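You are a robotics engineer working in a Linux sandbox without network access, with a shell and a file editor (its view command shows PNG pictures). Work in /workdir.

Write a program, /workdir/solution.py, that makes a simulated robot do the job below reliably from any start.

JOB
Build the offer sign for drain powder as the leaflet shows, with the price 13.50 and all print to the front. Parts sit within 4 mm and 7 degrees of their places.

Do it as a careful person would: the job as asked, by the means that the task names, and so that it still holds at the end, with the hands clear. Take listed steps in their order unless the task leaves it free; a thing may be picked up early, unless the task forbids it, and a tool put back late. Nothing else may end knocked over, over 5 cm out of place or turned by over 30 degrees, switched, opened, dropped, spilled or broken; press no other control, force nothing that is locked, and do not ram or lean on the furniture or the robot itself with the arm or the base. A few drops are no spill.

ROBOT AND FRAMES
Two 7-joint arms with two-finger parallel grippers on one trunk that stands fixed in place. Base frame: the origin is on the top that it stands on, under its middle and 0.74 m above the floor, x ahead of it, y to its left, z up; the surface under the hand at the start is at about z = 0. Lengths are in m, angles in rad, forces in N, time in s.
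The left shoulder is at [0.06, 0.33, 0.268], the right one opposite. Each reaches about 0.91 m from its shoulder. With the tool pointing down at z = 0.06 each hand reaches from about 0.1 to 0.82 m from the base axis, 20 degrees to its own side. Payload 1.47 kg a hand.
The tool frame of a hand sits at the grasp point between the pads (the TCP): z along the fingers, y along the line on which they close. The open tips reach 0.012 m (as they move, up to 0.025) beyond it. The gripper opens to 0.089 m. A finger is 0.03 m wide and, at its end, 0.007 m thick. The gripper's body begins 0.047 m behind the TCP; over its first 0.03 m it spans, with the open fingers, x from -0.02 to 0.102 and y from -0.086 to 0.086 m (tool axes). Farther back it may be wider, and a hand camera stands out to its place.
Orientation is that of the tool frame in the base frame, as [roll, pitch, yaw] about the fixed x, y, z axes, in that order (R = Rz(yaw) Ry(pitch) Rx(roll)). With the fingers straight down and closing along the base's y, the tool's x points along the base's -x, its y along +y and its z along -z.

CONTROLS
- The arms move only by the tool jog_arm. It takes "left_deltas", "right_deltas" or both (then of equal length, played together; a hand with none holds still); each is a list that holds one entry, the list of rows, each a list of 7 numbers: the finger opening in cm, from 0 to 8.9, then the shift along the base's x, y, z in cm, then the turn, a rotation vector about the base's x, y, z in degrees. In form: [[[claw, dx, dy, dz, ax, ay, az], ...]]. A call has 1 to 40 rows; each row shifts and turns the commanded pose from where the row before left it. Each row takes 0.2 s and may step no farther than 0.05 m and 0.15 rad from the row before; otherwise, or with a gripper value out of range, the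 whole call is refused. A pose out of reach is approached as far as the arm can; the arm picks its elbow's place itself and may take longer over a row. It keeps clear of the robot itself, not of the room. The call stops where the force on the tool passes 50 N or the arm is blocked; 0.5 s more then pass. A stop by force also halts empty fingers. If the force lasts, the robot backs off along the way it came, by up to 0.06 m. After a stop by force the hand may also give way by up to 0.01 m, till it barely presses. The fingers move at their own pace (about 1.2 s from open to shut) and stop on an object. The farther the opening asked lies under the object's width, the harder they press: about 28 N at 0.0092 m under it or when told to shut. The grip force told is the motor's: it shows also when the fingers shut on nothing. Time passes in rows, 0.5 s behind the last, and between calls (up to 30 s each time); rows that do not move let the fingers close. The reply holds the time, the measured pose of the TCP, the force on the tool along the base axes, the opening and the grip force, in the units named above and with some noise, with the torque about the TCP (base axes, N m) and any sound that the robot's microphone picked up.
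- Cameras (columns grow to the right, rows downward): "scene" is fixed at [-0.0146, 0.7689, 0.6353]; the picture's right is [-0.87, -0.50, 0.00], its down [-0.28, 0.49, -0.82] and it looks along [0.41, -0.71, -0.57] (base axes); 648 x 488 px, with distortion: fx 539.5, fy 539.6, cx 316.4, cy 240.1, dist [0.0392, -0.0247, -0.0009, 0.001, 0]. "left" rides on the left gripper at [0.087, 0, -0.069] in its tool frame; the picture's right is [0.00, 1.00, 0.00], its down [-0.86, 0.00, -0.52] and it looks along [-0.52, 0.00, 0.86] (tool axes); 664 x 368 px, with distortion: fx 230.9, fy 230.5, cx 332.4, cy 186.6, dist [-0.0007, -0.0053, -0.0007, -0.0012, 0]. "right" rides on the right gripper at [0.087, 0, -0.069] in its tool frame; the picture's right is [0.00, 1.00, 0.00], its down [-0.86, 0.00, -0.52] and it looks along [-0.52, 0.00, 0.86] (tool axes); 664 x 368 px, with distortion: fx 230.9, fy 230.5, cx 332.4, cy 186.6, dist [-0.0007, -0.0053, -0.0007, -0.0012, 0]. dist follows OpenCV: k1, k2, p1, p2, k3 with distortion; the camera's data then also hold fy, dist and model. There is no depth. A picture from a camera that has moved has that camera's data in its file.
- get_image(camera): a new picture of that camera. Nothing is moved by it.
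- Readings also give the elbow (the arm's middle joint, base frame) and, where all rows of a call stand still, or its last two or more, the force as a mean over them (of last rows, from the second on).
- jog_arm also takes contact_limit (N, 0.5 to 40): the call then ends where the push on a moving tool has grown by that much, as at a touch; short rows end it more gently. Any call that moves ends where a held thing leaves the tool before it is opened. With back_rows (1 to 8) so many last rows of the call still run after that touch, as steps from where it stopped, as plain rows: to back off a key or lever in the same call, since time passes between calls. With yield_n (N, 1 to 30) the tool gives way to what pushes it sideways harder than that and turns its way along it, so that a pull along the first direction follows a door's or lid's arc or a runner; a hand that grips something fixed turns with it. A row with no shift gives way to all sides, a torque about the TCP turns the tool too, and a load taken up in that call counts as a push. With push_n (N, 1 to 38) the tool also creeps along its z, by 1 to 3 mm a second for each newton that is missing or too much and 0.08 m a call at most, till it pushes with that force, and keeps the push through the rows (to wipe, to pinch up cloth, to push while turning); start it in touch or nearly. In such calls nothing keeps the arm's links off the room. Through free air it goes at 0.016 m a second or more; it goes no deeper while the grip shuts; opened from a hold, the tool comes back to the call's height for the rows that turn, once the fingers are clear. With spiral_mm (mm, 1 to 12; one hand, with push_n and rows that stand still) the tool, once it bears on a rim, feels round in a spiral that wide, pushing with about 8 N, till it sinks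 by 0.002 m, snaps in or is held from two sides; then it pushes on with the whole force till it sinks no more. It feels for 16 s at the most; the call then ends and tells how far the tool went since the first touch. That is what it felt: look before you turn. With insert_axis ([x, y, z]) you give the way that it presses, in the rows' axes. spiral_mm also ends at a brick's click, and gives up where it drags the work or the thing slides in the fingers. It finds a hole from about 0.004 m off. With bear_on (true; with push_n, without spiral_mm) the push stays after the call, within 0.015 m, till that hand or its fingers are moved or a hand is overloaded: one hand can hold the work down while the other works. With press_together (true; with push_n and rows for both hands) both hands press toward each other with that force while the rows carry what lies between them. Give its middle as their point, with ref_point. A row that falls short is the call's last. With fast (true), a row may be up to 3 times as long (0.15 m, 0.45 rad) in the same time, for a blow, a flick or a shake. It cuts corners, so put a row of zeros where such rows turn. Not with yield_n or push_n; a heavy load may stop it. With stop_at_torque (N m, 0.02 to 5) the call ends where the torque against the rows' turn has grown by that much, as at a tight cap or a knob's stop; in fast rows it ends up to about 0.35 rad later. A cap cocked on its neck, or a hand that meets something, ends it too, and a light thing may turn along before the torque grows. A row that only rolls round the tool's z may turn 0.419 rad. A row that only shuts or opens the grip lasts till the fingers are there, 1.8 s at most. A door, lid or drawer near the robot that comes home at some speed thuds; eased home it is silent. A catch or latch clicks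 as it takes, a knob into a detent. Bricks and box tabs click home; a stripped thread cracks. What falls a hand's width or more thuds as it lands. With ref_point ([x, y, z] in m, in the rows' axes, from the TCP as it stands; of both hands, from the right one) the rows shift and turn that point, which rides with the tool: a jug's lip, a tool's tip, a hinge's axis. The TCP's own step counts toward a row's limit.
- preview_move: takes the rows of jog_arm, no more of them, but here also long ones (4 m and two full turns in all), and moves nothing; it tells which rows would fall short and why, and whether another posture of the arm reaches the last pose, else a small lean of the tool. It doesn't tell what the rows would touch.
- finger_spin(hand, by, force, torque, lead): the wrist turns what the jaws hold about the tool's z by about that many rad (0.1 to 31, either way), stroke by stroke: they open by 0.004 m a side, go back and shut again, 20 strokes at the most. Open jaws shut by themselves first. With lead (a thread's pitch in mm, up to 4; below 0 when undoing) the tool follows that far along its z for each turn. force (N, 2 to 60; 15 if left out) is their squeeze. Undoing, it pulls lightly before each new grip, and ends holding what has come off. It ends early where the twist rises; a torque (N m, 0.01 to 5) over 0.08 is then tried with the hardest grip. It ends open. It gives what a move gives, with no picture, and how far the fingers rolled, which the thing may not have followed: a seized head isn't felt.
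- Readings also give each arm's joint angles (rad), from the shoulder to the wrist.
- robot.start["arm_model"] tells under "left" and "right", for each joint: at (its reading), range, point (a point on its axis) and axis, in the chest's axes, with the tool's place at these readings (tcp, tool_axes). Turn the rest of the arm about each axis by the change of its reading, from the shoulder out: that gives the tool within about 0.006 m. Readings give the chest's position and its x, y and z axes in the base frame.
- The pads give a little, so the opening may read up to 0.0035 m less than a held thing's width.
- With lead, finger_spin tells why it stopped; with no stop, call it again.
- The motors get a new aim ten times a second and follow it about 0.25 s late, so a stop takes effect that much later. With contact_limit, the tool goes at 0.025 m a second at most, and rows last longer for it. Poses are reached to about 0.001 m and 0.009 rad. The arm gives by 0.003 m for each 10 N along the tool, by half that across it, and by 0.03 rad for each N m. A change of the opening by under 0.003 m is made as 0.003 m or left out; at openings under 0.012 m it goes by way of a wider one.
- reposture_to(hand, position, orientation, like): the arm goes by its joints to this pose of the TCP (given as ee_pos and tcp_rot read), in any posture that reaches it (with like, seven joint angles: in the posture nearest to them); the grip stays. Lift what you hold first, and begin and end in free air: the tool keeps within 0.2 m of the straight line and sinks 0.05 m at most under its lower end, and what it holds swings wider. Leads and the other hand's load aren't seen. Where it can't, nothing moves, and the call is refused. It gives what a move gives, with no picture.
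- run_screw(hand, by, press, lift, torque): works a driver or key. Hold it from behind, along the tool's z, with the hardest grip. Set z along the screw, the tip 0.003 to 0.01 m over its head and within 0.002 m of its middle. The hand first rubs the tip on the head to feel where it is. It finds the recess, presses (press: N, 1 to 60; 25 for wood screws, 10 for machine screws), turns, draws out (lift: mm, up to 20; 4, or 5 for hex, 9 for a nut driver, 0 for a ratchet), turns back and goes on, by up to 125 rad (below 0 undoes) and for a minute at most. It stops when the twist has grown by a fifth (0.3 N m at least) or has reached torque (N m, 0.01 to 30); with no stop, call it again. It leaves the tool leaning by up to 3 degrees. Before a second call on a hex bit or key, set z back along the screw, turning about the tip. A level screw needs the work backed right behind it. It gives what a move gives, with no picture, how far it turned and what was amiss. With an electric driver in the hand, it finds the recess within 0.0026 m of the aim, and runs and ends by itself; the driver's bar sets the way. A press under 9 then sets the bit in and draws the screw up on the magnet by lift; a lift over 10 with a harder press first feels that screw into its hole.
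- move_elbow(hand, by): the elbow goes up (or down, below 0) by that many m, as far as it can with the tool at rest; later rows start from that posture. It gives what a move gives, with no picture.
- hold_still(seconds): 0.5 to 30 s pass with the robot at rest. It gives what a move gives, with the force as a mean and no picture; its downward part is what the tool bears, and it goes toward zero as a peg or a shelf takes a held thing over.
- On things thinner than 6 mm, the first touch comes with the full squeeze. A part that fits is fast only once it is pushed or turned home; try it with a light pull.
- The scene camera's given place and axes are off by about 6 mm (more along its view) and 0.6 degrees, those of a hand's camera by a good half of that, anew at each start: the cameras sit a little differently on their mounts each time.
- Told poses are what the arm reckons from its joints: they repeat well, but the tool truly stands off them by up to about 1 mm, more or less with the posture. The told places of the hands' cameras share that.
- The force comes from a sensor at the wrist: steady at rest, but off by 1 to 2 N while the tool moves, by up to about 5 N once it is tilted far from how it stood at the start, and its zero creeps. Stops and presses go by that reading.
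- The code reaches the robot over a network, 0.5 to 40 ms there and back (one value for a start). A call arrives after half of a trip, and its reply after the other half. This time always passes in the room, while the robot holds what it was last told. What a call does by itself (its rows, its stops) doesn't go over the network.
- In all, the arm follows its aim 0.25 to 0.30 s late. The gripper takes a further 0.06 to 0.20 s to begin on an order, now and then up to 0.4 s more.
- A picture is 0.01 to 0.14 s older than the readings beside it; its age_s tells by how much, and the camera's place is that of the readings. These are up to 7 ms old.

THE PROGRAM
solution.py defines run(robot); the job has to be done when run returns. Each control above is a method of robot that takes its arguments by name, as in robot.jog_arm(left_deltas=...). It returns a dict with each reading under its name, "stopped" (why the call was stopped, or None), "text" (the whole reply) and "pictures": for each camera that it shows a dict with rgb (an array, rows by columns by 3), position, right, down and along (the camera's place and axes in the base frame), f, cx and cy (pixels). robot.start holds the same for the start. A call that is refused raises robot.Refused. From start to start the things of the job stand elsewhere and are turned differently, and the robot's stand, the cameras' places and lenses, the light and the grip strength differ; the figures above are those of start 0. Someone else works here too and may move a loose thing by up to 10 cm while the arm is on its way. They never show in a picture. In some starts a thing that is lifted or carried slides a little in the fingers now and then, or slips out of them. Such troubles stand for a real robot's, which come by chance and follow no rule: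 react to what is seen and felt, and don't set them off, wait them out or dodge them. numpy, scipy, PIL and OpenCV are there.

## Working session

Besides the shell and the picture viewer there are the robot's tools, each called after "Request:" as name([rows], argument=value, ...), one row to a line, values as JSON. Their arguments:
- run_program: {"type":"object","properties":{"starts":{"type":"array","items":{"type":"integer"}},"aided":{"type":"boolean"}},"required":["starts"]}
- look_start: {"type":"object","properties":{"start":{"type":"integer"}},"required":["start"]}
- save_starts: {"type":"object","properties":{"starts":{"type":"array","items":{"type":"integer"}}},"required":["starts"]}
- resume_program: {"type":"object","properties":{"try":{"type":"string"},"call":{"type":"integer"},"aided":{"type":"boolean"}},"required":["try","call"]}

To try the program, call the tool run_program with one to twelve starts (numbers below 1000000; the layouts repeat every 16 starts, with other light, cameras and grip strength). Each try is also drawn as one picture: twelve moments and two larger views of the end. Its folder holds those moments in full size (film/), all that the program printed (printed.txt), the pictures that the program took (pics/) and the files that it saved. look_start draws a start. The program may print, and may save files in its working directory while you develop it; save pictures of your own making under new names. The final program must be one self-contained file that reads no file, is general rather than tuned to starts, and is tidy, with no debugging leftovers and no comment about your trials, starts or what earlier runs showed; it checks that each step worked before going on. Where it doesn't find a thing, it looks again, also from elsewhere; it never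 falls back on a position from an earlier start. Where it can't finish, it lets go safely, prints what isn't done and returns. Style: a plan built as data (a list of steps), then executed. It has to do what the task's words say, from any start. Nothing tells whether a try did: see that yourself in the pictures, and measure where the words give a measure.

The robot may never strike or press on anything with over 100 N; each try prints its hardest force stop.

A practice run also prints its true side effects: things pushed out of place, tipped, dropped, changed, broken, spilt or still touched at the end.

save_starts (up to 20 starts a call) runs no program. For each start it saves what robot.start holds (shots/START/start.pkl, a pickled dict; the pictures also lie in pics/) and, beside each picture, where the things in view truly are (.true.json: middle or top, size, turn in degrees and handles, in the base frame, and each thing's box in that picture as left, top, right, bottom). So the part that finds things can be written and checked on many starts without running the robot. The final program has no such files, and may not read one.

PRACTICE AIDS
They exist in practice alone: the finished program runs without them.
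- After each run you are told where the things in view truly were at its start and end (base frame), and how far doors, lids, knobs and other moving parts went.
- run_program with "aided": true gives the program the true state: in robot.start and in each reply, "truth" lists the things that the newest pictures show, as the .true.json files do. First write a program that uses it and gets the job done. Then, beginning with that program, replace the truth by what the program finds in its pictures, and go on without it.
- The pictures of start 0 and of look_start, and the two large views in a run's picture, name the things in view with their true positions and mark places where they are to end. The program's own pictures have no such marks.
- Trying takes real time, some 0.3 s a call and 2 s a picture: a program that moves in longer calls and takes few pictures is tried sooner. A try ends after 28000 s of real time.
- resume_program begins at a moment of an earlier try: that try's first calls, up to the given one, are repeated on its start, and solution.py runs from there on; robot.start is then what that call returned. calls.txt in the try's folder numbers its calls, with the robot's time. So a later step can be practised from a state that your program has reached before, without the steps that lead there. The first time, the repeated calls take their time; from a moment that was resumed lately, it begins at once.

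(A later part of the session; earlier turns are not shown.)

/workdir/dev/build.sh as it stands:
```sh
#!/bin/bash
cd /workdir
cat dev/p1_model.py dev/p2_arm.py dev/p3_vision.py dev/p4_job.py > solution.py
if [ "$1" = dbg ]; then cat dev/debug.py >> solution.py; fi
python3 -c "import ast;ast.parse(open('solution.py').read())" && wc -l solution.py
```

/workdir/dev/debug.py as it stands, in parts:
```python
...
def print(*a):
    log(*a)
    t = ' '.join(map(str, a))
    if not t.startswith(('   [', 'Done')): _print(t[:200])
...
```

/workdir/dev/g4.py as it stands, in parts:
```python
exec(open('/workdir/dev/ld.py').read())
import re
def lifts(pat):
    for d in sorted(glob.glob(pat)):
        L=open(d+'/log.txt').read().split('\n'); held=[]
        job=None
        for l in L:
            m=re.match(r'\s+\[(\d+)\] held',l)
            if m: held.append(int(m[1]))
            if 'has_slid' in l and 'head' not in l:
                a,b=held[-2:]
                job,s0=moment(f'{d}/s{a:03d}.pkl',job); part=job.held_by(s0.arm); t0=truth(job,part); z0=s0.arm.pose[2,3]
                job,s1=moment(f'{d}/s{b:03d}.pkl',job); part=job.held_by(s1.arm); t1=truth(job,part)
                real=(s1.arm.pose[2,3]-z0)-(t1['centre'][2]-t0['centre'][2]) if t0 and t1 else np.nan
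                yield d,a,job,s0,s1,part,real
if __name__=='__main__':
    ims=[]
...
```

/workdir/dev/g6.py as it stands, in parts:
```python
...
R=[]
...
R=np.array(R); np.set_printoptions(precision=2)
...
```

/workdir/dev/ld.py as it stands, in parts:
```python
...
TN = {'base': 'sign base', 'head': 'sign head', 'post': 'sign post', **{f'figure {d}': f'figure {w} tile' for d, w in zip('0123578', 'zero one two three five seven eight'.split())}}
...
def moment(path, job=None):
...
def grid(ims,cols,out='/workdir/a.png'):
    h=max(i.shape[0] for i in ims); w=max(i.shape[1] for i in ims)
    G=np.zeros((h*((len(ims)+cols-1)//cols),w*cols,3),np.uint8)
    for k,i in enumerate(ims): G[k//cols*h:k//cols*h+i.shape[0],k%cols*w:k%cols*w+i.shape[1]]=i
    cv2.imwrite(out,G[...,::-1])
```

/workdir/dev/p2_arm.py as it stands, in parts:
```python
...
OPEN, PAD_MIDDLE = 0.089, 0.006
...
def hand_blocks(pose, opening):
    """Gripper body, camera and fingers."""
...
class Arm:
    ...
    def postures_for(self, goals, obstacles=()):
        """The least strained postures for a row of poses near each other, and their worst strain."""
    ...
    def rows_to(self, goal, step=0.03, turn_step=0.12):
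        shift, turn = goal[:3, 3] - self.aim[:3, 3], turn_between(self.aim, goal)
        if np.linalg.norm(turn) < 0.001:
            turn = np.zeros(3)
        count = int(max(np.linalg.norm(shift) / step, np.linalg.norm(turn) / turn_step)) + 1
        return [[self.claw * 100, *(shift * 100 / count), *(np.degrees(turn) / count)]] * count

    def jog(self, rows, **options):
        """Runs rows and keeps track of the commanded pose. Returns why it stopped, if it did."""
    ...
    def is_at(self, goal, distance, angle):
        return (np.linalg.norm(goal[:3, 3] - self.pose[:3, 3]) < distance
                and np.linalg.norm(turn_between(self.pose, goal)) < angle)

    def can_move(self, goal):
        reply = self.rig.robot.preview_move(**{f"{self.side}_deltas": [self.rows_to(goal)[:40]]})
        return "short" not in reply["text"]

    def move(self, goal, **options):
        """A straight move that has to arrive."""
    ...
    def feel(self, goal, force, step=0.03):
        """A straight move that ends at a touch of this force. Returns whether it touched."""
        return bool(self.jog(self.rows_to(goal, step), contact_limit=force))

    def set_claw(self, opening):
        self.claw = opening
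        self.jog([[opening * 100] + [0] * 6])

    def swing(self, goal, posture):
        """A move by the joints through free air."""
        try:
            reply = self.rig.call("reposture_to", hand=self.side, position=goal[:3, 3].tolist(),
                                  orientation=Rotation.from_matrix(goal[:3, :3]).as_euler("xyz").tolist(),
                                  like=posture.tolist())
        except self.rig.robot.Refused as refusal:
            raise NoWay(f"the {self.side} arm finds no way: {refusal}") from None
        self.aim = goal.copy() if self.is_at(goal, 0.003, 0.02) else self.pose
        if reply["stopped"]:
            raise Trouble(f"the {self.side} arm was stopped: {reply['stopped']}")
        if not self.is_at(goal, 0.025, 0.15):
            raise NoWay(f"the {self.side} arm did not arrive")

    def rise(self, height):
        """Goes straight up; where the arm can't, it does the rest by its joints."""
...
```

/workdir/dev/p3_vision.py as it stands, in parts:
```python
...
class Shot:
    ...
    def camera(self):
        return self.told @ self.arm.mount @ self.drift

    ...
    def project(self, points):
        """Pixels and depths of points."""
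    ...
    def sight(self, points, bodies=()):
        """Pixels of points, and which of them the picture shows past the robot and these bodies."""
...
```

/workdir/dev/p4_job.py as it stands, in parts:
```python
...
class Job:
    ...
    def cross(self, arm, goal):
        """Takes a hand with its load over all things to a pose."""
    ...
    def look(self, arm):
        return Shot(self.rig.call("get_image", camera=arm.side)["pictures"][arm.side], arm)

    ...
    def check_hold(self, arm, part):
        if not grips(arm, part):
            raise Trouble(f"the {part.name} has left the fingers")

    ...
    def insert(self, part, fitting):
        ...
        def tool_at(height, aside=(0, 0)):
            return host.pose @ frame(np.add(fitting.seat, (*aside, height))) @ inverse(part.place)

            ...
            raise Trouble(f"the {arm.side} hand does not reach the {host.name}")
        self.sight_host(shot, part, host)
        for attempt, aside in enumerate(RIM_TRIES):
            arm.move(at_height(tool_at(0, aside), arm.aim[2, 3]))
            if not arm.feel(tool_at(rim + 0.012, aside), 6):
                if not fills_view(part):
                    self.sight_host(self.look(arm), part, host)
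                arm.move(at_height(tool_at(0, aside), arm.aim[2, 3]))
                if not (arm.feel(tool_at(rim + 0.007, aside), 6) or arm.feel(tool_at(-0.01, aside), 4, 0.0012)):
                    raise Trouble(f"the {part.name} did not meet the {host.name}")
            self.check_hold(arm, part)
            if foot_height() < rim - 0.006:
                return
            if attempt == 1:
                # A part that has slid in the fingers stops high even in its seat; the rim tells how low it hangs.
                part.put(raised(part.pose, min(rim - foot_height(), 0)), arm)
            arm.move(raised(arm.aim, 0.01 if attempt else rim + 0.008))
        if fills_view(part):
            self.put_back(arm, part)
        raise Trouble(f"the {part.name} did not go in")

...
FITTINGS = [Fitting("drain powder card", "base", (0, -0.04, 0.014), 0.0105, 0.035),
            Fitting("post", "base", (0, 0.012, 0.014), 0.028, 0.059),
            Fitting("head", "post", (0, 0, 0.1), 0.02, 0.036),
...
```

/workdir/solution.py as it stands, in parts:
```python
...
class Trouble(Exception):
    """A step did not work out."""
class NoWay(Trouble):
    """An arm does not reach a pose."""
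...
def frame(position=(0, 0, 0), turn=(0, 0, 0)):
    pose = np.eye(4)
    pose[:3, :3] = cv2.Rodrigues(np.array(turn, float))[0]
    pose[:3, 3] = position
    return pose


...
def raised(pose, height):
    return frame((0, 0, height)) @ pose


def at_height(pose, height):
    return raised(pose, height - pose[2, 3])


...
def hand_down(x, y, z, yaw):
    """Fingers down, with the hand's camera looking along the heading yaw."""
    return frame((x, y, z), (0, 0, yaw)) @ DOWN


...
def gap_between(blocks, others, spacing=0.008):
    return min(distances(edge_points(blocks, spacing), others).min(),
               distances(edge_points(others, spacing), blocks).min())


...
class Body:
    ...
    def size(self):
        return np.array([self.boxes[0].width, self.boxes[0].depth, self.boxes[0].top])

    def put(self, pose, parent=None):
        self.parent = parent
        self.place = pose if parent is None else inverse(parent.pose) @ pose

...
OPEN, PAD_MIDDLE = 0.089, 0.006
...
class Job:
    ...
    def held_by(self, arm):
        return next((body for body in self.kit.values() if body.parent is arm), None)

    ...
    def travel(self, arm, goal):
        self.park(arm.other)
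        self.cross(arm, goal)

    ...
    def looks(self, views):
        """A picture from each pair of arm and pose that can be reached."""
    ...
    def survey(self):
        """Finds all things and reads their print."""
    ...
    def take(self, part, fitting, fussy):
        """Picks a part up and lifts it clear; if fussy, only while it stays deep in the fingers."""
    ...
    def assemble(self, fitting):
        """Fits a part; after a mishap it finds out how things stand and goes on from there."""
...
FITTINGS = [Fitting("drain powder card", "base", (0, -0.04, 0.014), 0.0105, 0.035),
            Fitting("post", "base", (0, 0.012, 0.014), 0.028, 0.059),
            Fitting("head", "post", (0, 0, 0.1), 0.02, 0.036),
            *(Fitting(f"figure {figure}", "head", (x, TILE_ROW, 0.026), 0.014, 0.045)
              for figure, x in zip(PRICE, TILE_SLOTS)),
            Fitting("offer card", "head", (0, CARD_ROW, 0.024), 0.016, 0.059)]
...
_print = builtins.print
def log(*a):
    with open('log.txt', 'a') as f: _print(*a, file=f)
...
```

View /workdir/a.png

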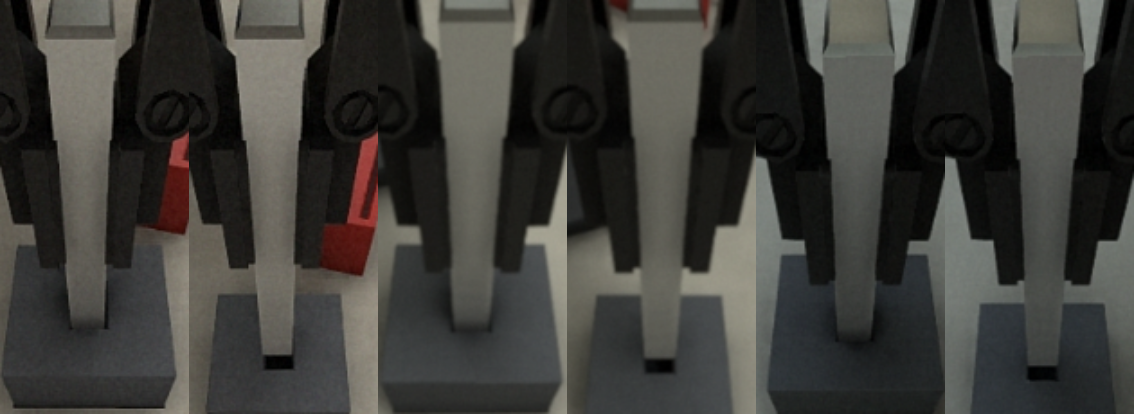

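```bash
cd /workdir && python3 - <<'EOF'
p='dev/p4_job.py'
s=open(p).read()
s=s.replace("(0, 0.012, 0.014), 0.028, 0.059)","(0, 0.012, 0.014), 0.028, 0.05)")
s=s.replace('''                if not (arm.feel(tool_at(rim + 0.007, aside), 6) or arm.feel(tool_at(-0.01, aside), 4, 0.0012)):
                    raise Trouble(f"the {part.name} did not meet the {host.name}")
            self.check_hold(arm, part)
''','''                if not (arm.feel(tool_at(rim + 0.007, aside), 6) or arm.feel(tool_at(-0.01, aside), 4, 0.0012)):
                    raise Trouble(f"the {part.name} did not meet the {host.name}")
            arm.push_on(tool_at(-0.01)[2, 3])
            self.check_hold(arm, part)
''')
open(p,'w').write(s)
p='dev/p2_arm.py'
s=open(p).read()
s=s.replace('''    def set_claw(self, opening):''','''    def push_on(self, floor):
        """Pushes down from a touch, past the drag of a tight slot, for as long as that gains any depth."""
        height = np.inf
        while self.aim[2, 3] < height - 0.001:
            height = self.aim[2, 3]
            self.feel(at_height(self.aim, floor), 8, 0.0012)

    def set_claw(self, opening):''')
s=s.replace('''        except self.rig.robot.Refused as refusal:
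            raise NoWay(f"the {self.side} arm finds no way: {refusal}") from None
''','''        except self.rig.robot.Refused as refusal:
            if self.is_at(goal, 0.3, 0.8) and self.can_move(goal):
                return self.move(goal)
            raise NoWay(f"the {self.side} arm finds no way: {refusal}") from None
''')
s=s.replace('"""A move by the joints through free air."""','"""A move by the joints through free air; a short one that is refused is tried straight."""')
open(p,'w').write(s)
EOF
cat > dev/x_hand.py <<'EOF'

def run(robot):
    job = Job(robot); R, L = job.arms
    for a in job.arms: a.rise(0.33)
    def tool(z, y, p):
        z, y = np.array(z, float), np.array(y, float); m = np.eye(4); m[:3, :3] = np.c_[np.cross(y, z), y, z]; m[:3, 3] = p; return m @ frame((0, 0, -PAD_MIDDLE))
    def go(arm, g):
        ps, st = arm.postures_for([g]); _print(arm.side, 'strain', st); arm.swing(g, ps[0])
    def creep(arm, g, tag):
        _print(tag, robot.preview_move(**{f'{arm.side}_deltas': [arm.rows_to(g, .004)[:40]]})['text'][:300].replace('\n', ' '))
        st = arm.jog(arm.rows_to(g, .004)); _print('  left to go', (g - arm.pose)[:3, 3] * 1000, st and st[:150], 'model gap', round(1000 * gap_between(hand_blocks(R.pose, R.width), hand_blocks(L.pose, L.width)), 1))
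    cases = []
    T = frame((0.35, 0, 0.3), (np.radians(-45), 0, 0)) @ frame(turn=(0, 0, np.pi)) @ frame(turn=(0,0,np.pi))
    # T: x across, y normal, z length (towards the left hand and up)
    for tag, A, wa, B, wb in [
        ('tile', tool((0, 1, 0), (1, 0, 0), (0, -0.015, 0.015)), 0.034, tool((0, 0, -1), (0, 1, 0), (0, 0, 0.051)), 0.029),
        ('tile, other flip', tool((0, 1, 0), (-1, 0, 0), (0, -0.015, 0.015)), 0.034, tool((0, 0, -1), (0, -1, 0), (0, 0, 0.051)), 0.029),
        ('head side', tool((0, 1, 0), (0, 0, 1), (0.04, -0.005, 0.02)), 0.04, tool((0, 0, -1), (0, 1, 0), (0, 0, 0.023)), 0.058)]:
        A, B = T @ A, T @ B
        try:
            R.set_claw(wa); L.set_claw(wb)
            go(L, B @ frame((0, 0, -0.12))); go(R, A)
            creep(L, B, tag)
            L.set_claw(max(wb - 0.024, .013)); _print('  widths', L.width, R.width)
            s = job.look(L); s = job.look(R)
            R.set_claw(wa + 0.024); _print('  widths', L.width, R.width)
            creep(R, A @ frame((0, 0, -0.1)), 'back')
            L.move(B @ frame((0, 0, -0.12)))
        except Trouble as t: _print(tag, t)
EOF
dev/build.sh dbg; cat dev/x_hand.py >> solution.py
```

```text
1595 solution.py
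```

Request:
run_program(starts=[0], aided=true)

```text
start 0: the program ran to its end; ended at 86 s after 42 calls; force stops 0; side effects: none; picture: runs/031_start0/film.png
truly, at the start (base frame, m): sign post middle [0.37, 0.211, 0.066], turned -57.0 degrees; sign head middle [0.133, -0.136, 0.02], turned -63.0 degrees; figure one tile middle [0.403, 0.403, 0.038], turned -68.0 degrees; figure three tile middle [0.382, 0.453, 0.038], turned -68.0 degrees; figure five tile middle [0.307, 0.451, 0.038], turned -68.0 degrees; figure zero tile middle [0.369, 0.301, 0.038], turned -68.0 degrees; offer card middle [0.465, -0.199, 0.067], turned -80.0 degrees; drain powder card middle [0.381, -0.123, 0.036], turned -80.0 degrees; leaflet middle [0.627, 0.025, 0.133], turned -86.0 degrees; figure seven tile middle [0.424, 0.353, 0.038], turned -68.0 degrees; figure two tile middle [0.349, 0.351, 0.038], turned -68.0 degrees; figure eight tile middle [0.328, 0.401, 0.038], turned -68.0 degrees; sign base middle [0.32, 0.05, 0.021], turned -90.0 degrees; figure holder middle [0.371, 0.389, 0.009], turned -68.0 degrees; card holder middle [0.425, -0.176, 0.011], turned -80.0 degrees; post holder middle [0.37, 0.211, 0.015], turned -57.0 degrees
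truly, at the end (base frame, m): sign post middle [0.37, 0.211, 0.066], turned -57.0 degrees; sign head middle [0.133, -0.136, 0.02], turned -63.0 degrees; figure one tile middle [0.403, 0.403, 0.038], turned -68.0 degrees; figure three tile middle [0.382, 0.453, 0.038], turned -68.0 degrees; figure five tile middle [0.307, 0.451, 0.038], turned -68.0 degrees; figure zero tile middle [0.369, 0.301, 0.038], turned -68.0 degrees; offer card middle [0.465, -0.199, 0.067], turned -80.0 degrees; drain powder card middle [0.381, -0.123, 0.036], turned -80.0 degrees; leaflet middle [0.627, 0.025, 0.133], turned -86.0 degrees; floor cleaner card middle [0.401, -0.241, 0.036], turned -80.0 degrees; card holder middle [0.425, -0.176, 0.011], turned -80.0 degrees; sign base middle [0.32, 0.05, 0.021], turned -90.0 degrees; post holder middle [0.37, 0.211, 0.015], turned -57.0 degrees; figure two tile middle [0.349, 0.351, 0.038], turned -68.0 degrees; figure seven tile middle [0.424, 0.353, 0.038], turned -68.0 degrees
left strain 0.6233199295249401
right strain 0.0
tile every row is in reach
  left to go [ 0.1 -1.  -0.3] None model gap 2.9
  widths 0.0129 0.0339
  widths 0.0129 0.0581
back every row is in reach
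  left to go [ 0.1 -0.4  0.1] None model gap 78.2
left strain 0.0
right strain 0.0
tile, other flip every row is in reach
  left to go [ 0.3 -0.4 -0.6] None model gap 3.1
  widths 0.0129 0.0339
  widths 0.0129 0.0581
back every row is in reach
  left to go [-0.2 -0.5 -0. ] None model gap 77.8
left strain 0.4
right strain 0.4
head side every row is in reach
  left to go [ 0.7 -1.5 -0.8] None model gap 8.4
  widths 0.0343 0.0402
  widths 0.0343 0.064
back every row is in reach
  left to go [-0.1 -0.   0.3] None model gap 33.8
```

```bash
cd /workdir
cat > dev/x_drop.py <<'EOF'

def run(robot):
    job = Job(robot); job.survey(); kit = job.kit
    rng = np.random.default_rng(int(abs(robot.start['left_ee_pos'][0] * 1e4 + robot.start['pictures']['left']['rgb'].sum())))
    fit_of = {f.part: f for f in FITTINGS}
    build = rng.random() < 0.5
    order = ['drain powder card', 'post', 'head', 'figure 1', 'figure 3', 'figure 5', 'offer card']
    for name in order:
        part, f = kit[name], fit_of[name]
        try:
            if build and name in order[:3]:
                job.assemble(f); continue
            if not kit[f.host].located:
                f = f._replace(host='base', seat=(0, 0, 0.13))
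            job.take(part, f, False)
            arm = part.parent
            way = (kit[f.host].pose[:3, 3] - arm.aim[:3, 3]) * (1, 1, 0)
            pose = raised(frame(way * rng.uniform(0.05, 0.9)) @ arm.aim, 0.055)
            job.travel(arm, pose @ frame(turn=(0, 0, rng.uniform(-.3, .3))))
            arm.claw = part.size[1] + 0.02
            for _ in range(2):
                arm.jog([[arm.claw * 100, *(way / np.linalg.norm(way) * 2.5), 0, 0, 0]] * 2) if arm.width < arm.claw - .005 else 0
            spot = arm.pose[:3, 3]; part.put(None); arm.set_claw(OPEN)
            poses = [hand_down(*spot[:2], 0.3, yaw) @ frame((0.04, 0, 0)) for yaw in np.radians([-180, -90, 0, 90])]
            ns = []
            for shot in itertools.islice(job.looks([(a, p) for a in (arm, arm.other) for p in poses]), 4): ns.append(job.rig.n)
            log('DROPPED', name.replace(' ', '_'), *spot[:2], *ns)
        except Trouble as t:
            log('trouble', name, t)
            for a in job.arms:
                if job.held_by(a): a.set_claw(OPEN); job.held_by(a).put(None)
EOF
dev/build.sh dbg; cat dev/x_drop.py >> solution.py
```

```text
1595 solution.py
```

Request:
run_program(starts=[1,3,4,6,8,9,10,12], aided=true)

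```text
start 1: the program ran to its end; ended at 464 s after 334 calls; force stops 0; side effects: none; picture: runs/032_start1/film.png
truly, at the start (base frame, m): sign post middle [0.176, 0.213, 0.066], turned -99.0 degrees; figure one tile middle [0.362, 0.418, 0.038], turned -120.0 degrees; figure three tile middle [0.388, 0.465, 0.038], turned -120.0 degrees; figure five tile middle [0.341, 0.523, 0.038], turned -120.0 degrees; figure zero tile middle [0.261, 0.382, 0.038], turned -120.0 degrees; offer card middle [0.417, -0.239, 0.067], turned -107.0 degrees; drain powder card middle [0.375, -0.133, 0.036], turned -107.0 degrees; figure seven tile middle [0.335, 0.371, 0.038], turned -120.0 degrees; figure two tile middle [0.288, 0.429, 0.038], turned -120.0 degrees; figure eight tile middle [0.314, 0.476, 0.038], turned -120.0 degrees; figure holder middle [0.331, 0.435, 0.009], turned -120.0 degrees; sign base middle [0.32, 0.1, 0.021], turned -90.0 degrees; leaflet middle [0.656, 0.105, 0.133], turned -96.0 degrees; post holder middle [0.176, 0.213, 0.015], turned -99.0 degrees; card holder middle [0.392, -0.2, 0.011], turned -107.0 degrees; floor cleaner card middle [0.341, -0.248, 0.036], turned -107.0 degrees
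truly, at the end (base frame, m): sign post middle [0.305, 0.115, 0.02], turned -3.0 degrees; sign head middle [0.108, -0.103, 0.017], turned 97.0 degrees; figure one tile middle [0.354, 0.143, 0.017], turned -138.0 degrees; figure three tile middle [0.568, 0.341, 0.003], turned -13.0 degrees; figure five tile middle [0.542, 0.139, 0.003], turned 173.0 degrees; figure zero tile middle [0.261, 0.382, 0.038], turned -120.0 degrees; offer card middle [0.207, 0.056, 0.015], turned -107.0 degrees; drain powder card middle [0.379, -0.051, 0.016], turned -128.0 degrees; sign base middle [0.32, 0.1, 0.021], turned -90.0 degrees; post holder middle [0.176, 0.212, 0.015], turned -99.0 degrees; card holder middle [0.392, -0.2, 0.011], turned -107.0 degrees; leaflet middle [0.656, 0.105, 0.133], turned -96.0 degrees; figure seven tile middle [0.335, 0.371, 0.038], turned -120.0 degrees

start 3: the program ran to its end; ended at 526 s after 358 calls; force stops 0; side effects: none; picture: runs/032_start3/film.png
truly, at the start (base frame, m): sign post middle [0.19, 0.001, 0.066], turned -103.0 degrees; sign head middle [0.083, -0.14, 0.02], turned 59.0 degrees; figure one tile middle [0.471, 0.224, 0.038], turned -83.0 degrees; figure three tile middle [0.464, 0.278, 0.038], turned -83.0 degrees; figure five tile middle [0.391, 0.296, 0.038], turned -83.0 degrees; figure zero tile middle [0.412, 0.135, 0.038], turned -83.0 degrees; offer card middle [0.404, -0.41, 0.067], turned -76.0 degrees; drain powder card middle [0.315, -0.34, 0.036], turned -76.0 degrees; figure two tile middle [0.405, 0.188, 0.038], turned -83.0 degrees; figure seven tile middle [0.478, 0.171, 0.038], turned -83.0 degrees; figure eight tile middle [0.398, 0.242, 0.038], turned -83.0 degrees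; sign base middle [0.32, -0.1, 0.021], turned -90.0 degrees; figure holder middle [0.436, 0.22, 0.009], turned -83.0 degrees; leaflet middle [0.633, -0.156, 0.133], turned -97.0 degrees; post holder middle [0.19, 0.001, 0.015], turned -103.0 degrees; card holder middle [0.363, -0.39, 0.011], turned -76.0 degrees
truly, at the end (base frame, m): sign post middle [0.332, -0.1, 0.074], turned 90.0 degrees; sign head middle [0.332, -0.1, 0.134], turned -90.0 degrees; figure one tile middle [0.356, 0.029, 0.003], turned -78.0 degrees; figure three tile middle [0.445, 0.148, 0.021], turned -82.0 degrees; figure five tile middle [0.368, 0.12, 0.003], turned 10.0 degrees; figure zero tile middle [0.41, 0.134, 0.038], turned -82.0 degrees; offer card middle [0.432, -0.498, 0.024], turned 102.0 degrees; drain powder card middle [0.279, -0.1, 0.04], turned -90.0 degrees; sign base middle [0.32, -0.1, 0.021], turned -90.0 degrees; card holder middle [0.363, -0.39, 0.011], turned -76.0 degrees; leaflet middle [0.633, -0.156, 0.133], turned -97.0 degrees; post holder middle [0.19, 0.002, 0.015], turned -103.0 degrees
While fitting the head: the head was not where it had been.

start 4: the program ran to its end; ended at 424 s after 312 calls; force stops 0; side effects: none; picture: runs/032_start4/film.png
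truly, at the start (base frame, m): sign post middle [0.198, 0.133, 0.066], turned -128.0 degrees; sign head middle [0.135, -0.16, 0.02], turned 100.0 degrees; figure one tile middle [0.438, 0.345, 0.038], turned -94.0 degrees; figure three tile middle [0.441, 0.399, 0.038], turned -94.0 degrees; figure five tile middle [0.373, 0.431, 0.038], turned -94.0 degrees; figure zero tile middle [0.362, 0.27, 0.038], turned -94.0 degrees; offer card middle [0.431, -0.22, 0.067], turned -104.0 degrees; drain powder card middle [0.385, -0.116, 0.036], turned -104.0 degrees; figure eight tile middle [0.37, 0.377, 0.038], turned -94.0 degrees; figure two tile middle [0.366, 0.323, 0.038], turned -94.0 degrees; leaflet middle [0.634, 0.123, 0.133], turned -93.0 degrees; figure holder middle [0.403, 0.348, 0.009], turned -94.0 degrees; figure seven tile middle [0.434, 0.291, 0.038], turned -94.0 degrees; sign base middle [0.32, 0.1, 0.021], turned -90.0 degrees; card holder middle [0.404, -0.182, 0.011], turned -104.0 degrees; floor cleaner card middle [0.356, -0.232, 0.036], turned -104.0 degrees
truly, at the end (base frame, m): sign post middle [0.273, -0.017, 0.03], turned -158.0 degrees; sign head middle [0.238, -0.088, 0.017], turned 112.0 degrees; figure one tile middle [0.402, 0.313, 0.021], turned -95.0 degrees; figure three tile middle [0.402, 0.309, 0.026], turned -94.0 degrees; figure five tile middle [0.334, 0.2, 0.033], turned -101.0 degrees; figure zero tile middle [0.364, 0.27, 0.038], turned -94.0 degrees; offer card middle [0.408, 0.085, 0.011], turned -93.0 degrees; drain powder card middle [0.386, -0.018, 0.002], turned -155.0 degrees; sign base middle [0.32, 0.1, 0.021], turned -90.0 degrees; post holder middle [0.198, 0.133, 0.015], turned -128.0 degrees; card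 holder middle [0.404, -0.182, 0.011], turned -104.0 degrees; floor cleaner card middle [0.356, -0.232, 0.036], turned -104.0 degrees; leaflet middle [0.634, 0.123, 0.133], turned -93.0 degrees; figure seven tile middle [0.437, 0.291, 0.038], turned -94.0 degrees; figure two tile middle [0.366, 0.324, 0.038], turned -94.0 degrees; figure holder middle [0.405, 0.348, 0.009], turned -94.0 degrees

start 6: the program ran to its end; ended at 461 s after 328 calls; force stops 0; side effects: none; picture: runs/032_start6/film.png
truly, at the start (base frame, m): sign post middle [0.192, 0.199, 0.066], turned -99.0 degrees; sign head middle [0.121, -0.222, 0.02], turned 176.0 degrees; figure one tile middle [0.368, 0.354, 0.038], turned -85.0 degrees; figure three tile middle [0.363, 0.408, 0.038], turned -85.0 degrees; figure five tile middle [0.29, 0.428, 0.038], turned -85.0 degrees; figure zero tile middle [0.306, 0.267, 0.038], turned -85.0 degrees; offer card middle [0.387, -0.244, 0.067], turned -97.0 degrees; drain powder card middle [0.329, -0.146, 0.036], turned -97.0 degrees; leaflet middle [0.553, 0.093, 0.133], turned -94.0 degrees; figure eight tile middle [0.296, 0.374, 0.038], turned -85.0 degrees; sign base middle [0.27, 0.05, 0.021], turned -90.0 degrees; figure holder middle [0.333, 0.351, 0.009], turned -85.0 degrees; figure two tile middle [0.301, 0.321, 0.038], turned -85.0 degrees; figure seven tile middle [0.373, 0.3, 0.038], turned -85.0 degrees; post holder middle [0.192, 0.199, 0.015], turned -99.0 degrees; card holder middle [0.356, -0.21, 0.011], turned -97.0 degrees
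truly, at the end (base frame, m): sign post middle [0.282, 0.05, 0.074], turned 90.0 degrees; sign head middle [0.282, 0.05, 0.134], turned -90.0 degrees; figure one tile middle [0.418, 0.052, 0.017], turned -75.0 degrees; figure three tile middle [0.343, 0.204, 0.017], turned -82.0 degrees; figure five tile middle [0.234, 0.496, 0.003], turned -78.0 degrees; figure zero tile middle [0.306, 0.267, 0.038], turned -84.0 degrees; offer card middle [0.26, -0.193, 0.016], turned -117.0 degrees; drain powder card middle [0.23, 0.05, 0.04], turned -90.0 degrees; floor cleaner card middle [0.315, -0.267, 0.036], turned -97.0 degrees; card holder middle [0.356, -0.21, 0.011], turned -97.0 degrees; sign base middle [0.27, 0.05, 0.021], turned -90.0 degrees; leaflet middle [0.553, 0.093, 0.133], turned -94.0 degrees

start 8: the program ran to its end; ended at 518 s after 346 calls; force stops 0; side effects: none; picture: runs/032_start8/film.png
truly, at the start (base frame, m): sign post middle [0.188, 0.201, 0.066], turned -97.0 degrees; sign head middle [0.083, -0.141, 0.02], turned 11.0 degrees; figure one tile middle [0.366, 0.261, 0.038], turned -88.0 degrees; figure three tile middle [0.364, 0.315, 0.038], turned -88.0 degrees; figure five tile middle [0.293, 0.339, 0.038], turned -88.0 degrees; figure zero tile middle [0.299, 0.177, 0.038], turned -88.0 degrees; offer card middle [0.335, -0.263, 0.067], turned -106.0 degrees; drain powder card middle [0.292, -0.157, 0.036], turned -106.0 degrees; leaflet middle [0.51, 0.058, 0.133], turned -91.0 degrees; figure eight tile middle [0.295, 0.285, 0.038], turned -88.0 degrees; figure seven tile middle [0.368, 0.207, 0.038], turned -88.0 degrees; figure two tile middle [0.297, 0.231, 0.038], turned -88.0 degrees; figure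 holder middle [0.331, 0.26, 0.009], turned -88.0 degrees; card holder middle [0.309, -0.225, 0.011], turned -106.0 degrees; sign base middle [0.22, 0.05, 0.021], turned -90.0 degrees; post holder middle [0.188, 0.201, 0.015], turned -97.0 degrees
truly, at the end (base frame, m): sign post middle [0.232, 0.05, 0.074], turned 90.0 degrees; sign head middle [0.232, 0.05, 0.134], turned -90.0 degrees; figure one tile middle [0.368, -0.089, 0.003], turned 80.0 degrees; figure three tile middle [0.311, 0.127, 0.003], turned -83.0 degrees; figure five tile middle [0.264, 0.176, 0.003], turned -1.0 degrees; figure zero tile middle [0.299, 0.177, 0.038], turned -88.0 degrees; offer card middle [0.212, -0.158, 0.013], turned -97.0 degrees; drain powder card middle [0.18, 0.05, 0.04], turned -90.0 degrees; floor cleaner card middle [0.259, -0.273, 0.036], turned -106.0 degrees; card holder middle [0.309, -0.225, 0.011], turned -106.0 degrees; sign base middle [0.22, 0.05, 0.021], turned -90.0 degrees; leaflet middle [0.51, 0.058, 0.133], turned -91.0 degrees

start 9: the program ran to its end; ended at 453 s after 328 calls; force stops 0; side effects: none; picture: runs/032_start9/film.png
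truly, at the start (base frame, m): sign post middle [0.155, 0.059, 0.066], turned -72.0 degrees; sign head middle [0.149, -0.103, 0.02], turned 93.0 degrees; figure one tile middle [0.353, 0.316, 0.038], turned -103.0 degrees; figure three tile middle [0.365, 0.368, 0.038], turned -103.0 degrees; figure five tile middle [0.303, 0.411, 0.038], turned -103.0 degrees; figure zero tile middle [0.266, 0.253, 0.038], turned -103.0 degrees; offer card middle [0.463, -0.264, 0.067], turned -86.0 degrees; drain powder card middle [0.388, -0.179, 0.036], turned -86.0 degrees; figure seven tile middle [0.34, 0.263, 0.038], turned -103.0 degrees; sign base middle [0.32, 0.0, 0.021], turned -90.0 degrees; figure two tile middle [0.278, 0.306, 0.038], turned -103.0 degrees; figure eight tile middle [0.291, 0.358, 0.038], turned -103.0 degrees; figure holder middle [0.319, 0.324, 0.009], turned -103.0 degrees; card holder middle [0.427, -0.237, 0.011], turned -86.0 degrees; floor cleaner card middle [0.396, -0.299, 0.036], turned -86.0 degrees; leaflet middle [0.646, 0.114, 0.133], turned -91.0 degrees
truly, at the end (base frame, m): sign post middle [0.256, 0.121, 0.006], turned -75.0 degrees; sign head middle [0.204, 0.008, 0.02], turned 80.0 degrees; figure one tile middle [0.347, 0.143, 0.003], turned 57.0 degrees; figure three tile middle [0.31, 0.096, 0.016], turned -160.0 degrees; figure five tile middle [0.364, 0.2, 0.003], turned -25.0 degrees; figure zero tile middle [0.266, 0.253, 0.038], turned -104.0 degrees; offer card middle [0.39, 0.005, 0.029], turned -162.0 degrees; drain powder card middle [0.388, -0.06, 0.011], turned -90.0 degrees; floor cleaner card middle [0.395, -0.299, 0.036], turned -86.0 degrees; card holder middle [0.426, -0.237, 0.011], turned -86.0 degrees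; sign base middle [0.32, 0.0, 0.021], turned -90.0 degrees; leaflet middle [0.646, 0.114, 0.133], turned -91.0 degrees

start 10: the program ran to its end; ended at 457 s after 329 calls; force stops 0; side effects: none; picture: runs/032_start10/film.png
truly, at the start (base frame, m): sign post middle [0.237, 0.15, 0.066], turned -62.0 degrees; sign head middle [0.181, -0.197, 0.02], turned 105.0 degrees; figure one tile middle [0.44, 0.294, 0.038], turned -72.0 degrees; figure three tile middle [0.424, 0.346, 0.038], turned -72.0 degrees; figure five tile middle [0.349, 0.35, 0.038], turned -72.0 degrees; figure zero tile middle [0.398, 0.196, 0.038], turned -72.0 degrees; offer card middle [0.42, -0.27, 0.067], turned -106.0 degrees; drain powder card middle [0.378, -0.164, 0.036], turned -106.0 degrees; figure seven tile middle [0.457, 0.243, 0.038], turned -72.0 degrees; figure eight tile middle [0.365, 0.299, 0.038], turned -72.0 degrees; figure two tile middle [0.382, 0.247, 0.038], turned -72.0 degrees; figure holder middle [0.407, 0.284, 0.009], turned -72.0 degrees; leaflet middle [0.653, 0.072, 0.133], turned -81.0 degrees; post holder middle [0.237, 0.15, 0.015], turned -62.0 degrees; sign base middle [0.32, 0.0, 0.021], turned -90.0 degrees; card holder middle [0.395, -0.231, 0.011], turned -106.0 degrees
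truly, at the end (base frame, m): sign post middle [0.263, 0.142, 0.036], turned -171.0 degrees; sign head middle [0.184, -0.132, 0.02], turned 113.0 degrees; figure one tile middle [0.412, 0.024, 0.017], turned -177.0 degrees; figure three tile middle [0.326, 0.118, 0.003], turned -48.0 degrees; figure five tile middle [0.338, 0.271, 0.012], turned 2.0 degrees; figure zero tile middle [0.398, 0.196, 0.038], turned -72.0 degrees; offer card middle [0.302, -0.06, 0.029], turned -127.0 degrees; drain powder card middle [0.27, -0.223, 0.002], turned 94.0 degrees; sign base middle [0.32, 0.0, 0.021], turned -90.0 degrees; floor cleaner card middle [0.344, -0.279, 0.036], turned -106.0 degrees; card holder middle [0.395, -0.231, 0.011], turned -106.0 degrees; post holder middle [0.237, 0.15, 0.015], turned -62.0 degrees; leaflet middle [0.653, 0.072, 0.133], turned -81.0 degrees; figure two tile middle [0.381, 0.247, 0.038], turned -72.0 degrees; figure seven tile middle [0.456, 0.243, 0.038], turned -72.0 degrees

start 12: the program ran to its end; ended at 467 s after 323 calls; force stops 0; side effects: none; picture: runs/032_start12/film.png
truly, at the start (base frame, m): sign post middle [0.18, 0.173, 0.066], turned -99.0 degrees; sign head middle [0.175, -0.185, 0.02], turned 166.0 degrees; figure one tile middle [0.422, 0.398, 0.038], turned -72.0 degrees; figure three tile middle [0.405, 0.45, 0.038], turned -72.0 degrees; figure five tile middle [0.33, 0.453, 0.038], turned -72.0 degrees; figure zero tile middle [0.381, 0.299, 0.038], turned -72.0 degrees; offer card middle [0.486, -0.21, 0.067], turned -86.0 degrees; drain powder card middle [0.41, -0.124, 0.036], turned -86.0 degrees; figure eight tile middle [0.347, 0.402, 0.038], turned -72.0 degrees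; figure seven tile middle [0.439, 0.347, 0.038], turned -72.0 degrees; figure two tile middle [0.364, 0.351, 0.038], turned -72.0 degrees; figure holder middle [0.389, 0.387, 0.009], turned -72.0 degrees; sign base middle [0.32, 0.1, 0.021], turned -90.0 degrees; leaflet middle [0.658, 0.032, 0.133], turned -87.0 degrees; post holder middle [0.18, 0.173, 0.015], turned -99.0 degrees; card holder middle [0.449, -0.182, 0.011], turned -86.0 degrees
truly, at the end (base frame, m): sign post middle [0.332, 0.1, 0.074], turned 90.0 degrees; sign head middle [0.332, 0.1, 0.134], turned -90.0 degrees; figure one tile middle [0.42, 0.208, 0.003], turned -141.0 degrees; figure three tile middle [0.36, 0.233, 0.033], turned -78.0 degrees; figure five tile middle [0.329, 0.302, 0.033], turned -77.0 degrees; figure zero tile middle [0.382, 0.299, 0.038], turned -72.0 degrees; offer card middle [0.38, -0.122, 0.02], turned -68.0 degrees; drain powder card middle [0.279, 0.1, 0.04], turned -90.0 degrees; floor cleaner card middle [0.419, -0.244, 0.036], turned -86.0 degrees; card holder middle [0.449, -0.182, 0.011], turned -86.0 degrees; leaflet middle [0.658, 0.032, 0.133], turned -87.0 degrees; sign base middle [0.32, 0.1, 0.021], turned -90.0 degrees
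```

```bash
cd /workdir && dev/build.sh dbg; cat > dev/f0.py <<'EOF'
exec(open('/workdir/dev/ld.py').read())
def drops(pat='runs/032_start*', only=None):
    for d in sorted(glob.glob(pat)):
        job=None; earlier=[]
        for l in open(d+'/log.txt'):
            if l.startswith('DROPPED'):
                _,name,x,y,*ns=l.split(); name=name.replace('_',' ')
                if only and not any(o in name for o in only): earlier.append(name); continue
                shots=[]; T={}
                for n in ns:
                    job,s=moment(f'{d}/s{int(n):03d}.pkl',job); shots.append(s); T.update({t['name']:t for t in job.rig.state['truth']})
                yield d.split('start')[1],job,job.kit[name],np.array([float(x),float(y)]),shots,T.get(TN.get(name,name)),[T[TN.get(e,e)] for e in earlier if TN.get(e,e) in T]
                earlier.append(name)
if __name__=='__main__':
    ims=[]; out=[]
    for d,job,part,spot,shots,t,_ in drops():
        if t is None: out.append(f'{d} {part.name} unseen'); continue
        c=np.array(t['centre']); out.append(f"{d} {part.name[:8]} {np.linalg.norm(c[:2]-spot)*1000:.0f}mm z{c[2]*1000:.0f} t{t['tilt']}")
        best=max(shots,key=lambda s:(s.sight(c[None]+(0,0,.004),job.scene.bodies)[1][0],-np.linalg.norm(s.camera[:3,3]-c)))
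        p=best.project(c)[0]; r=70 if max(part.size)>.15 else 45
        im=cv2.getRectSubPix(np.clip(best.lens['rgb']*1.3,0,255).astype(np.uint8),(2*r,2*r),tuple(map(float,p)))
        im=cv2.resize(im,(160,160),interpolation=cv2.INTER_CUBIC); cv2.putText(im,d,(2,12),0,.45,(0,255,0),1); ims.append(im)
    print('; '.join(out)); print(t); grid(ims,8)
EOF
OMP_NUM_THREADS=1 python3 dev/f0.py; grep -h trouble runs/032*/log.txt
```

```text
1595 solution.py
1 drain po 22mm z16 t54; 1 post 60mm z34 t99; 1 head 95mm z17 t90; 1 figure 1 22mm z47 t1; 1 figure 3 199mm z3 t90; 1 figure 5 219mm z3 t90; 1 offer ca 121mm z15 t99; 10 drain po 169mm z26 t180; 10 post 113mm z36 t90; 10 head 54mm z20 t0; 10 figure 1 150mm z17 t90; 10 figure 3 28mm z3 t90; 10 figure 5 55mm z12 t84; 10 offer ca 39mm z29 t86; 12 figure 1 55mm z3 t90; 12 figure 3 24mm z33 t0; 12 figure 5 39mm z33 t3; 12 offer ca 59mm z20 t102; 3 figure 1 38mm z3 t90; 3 figure 3 44mm z21 t90; 3 figure 5 18mm z3 t90; 3 offer ca 312mm z24 t90; 4 drain po 81mm z2 t90; 4 post 62mm z20 t90; 4 figure 1 34mm z21 t90; 4 figure 3 25mm z26 t90; 4 figure 5 12mm z33 t1; 4 offer ca 79mm z11 t82; 6 figure 1 200mm z17 t90; 6 figure 3 29mm z17 t90; 6 figure 5 426mm z3 t90; 6 offer ca 103mm z16 t99; 8 figure 1 192mm z3 t90; 8 figure 3 60mm z3 t90; 8 figure 5 64mm z3 t90; 8 offer ca 89mm z13 t99; 9 drain po 50mm z11 t112; 9 post 95mm z6 t90; 9 head 119mm z20 t180; 9 figure 1 39mm z10 t85; 9 figure 3 48mm z47 t0; 9 figure 5 66mm z3 t90; 9 offer ca 159mm z29 t90
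{'name': 'offer card', 'centre': [0.39, 0.005, 0.029], 'size': [0.16, 0.003, 0.125], 'yaw': -162.0, 'tilt': 90, 'foot_top_z': [0.0, 0.058]}
trouble head the left arm was stopped: stopped (left hand): the held thing left the tool; the commanded pose is now the measured one
```

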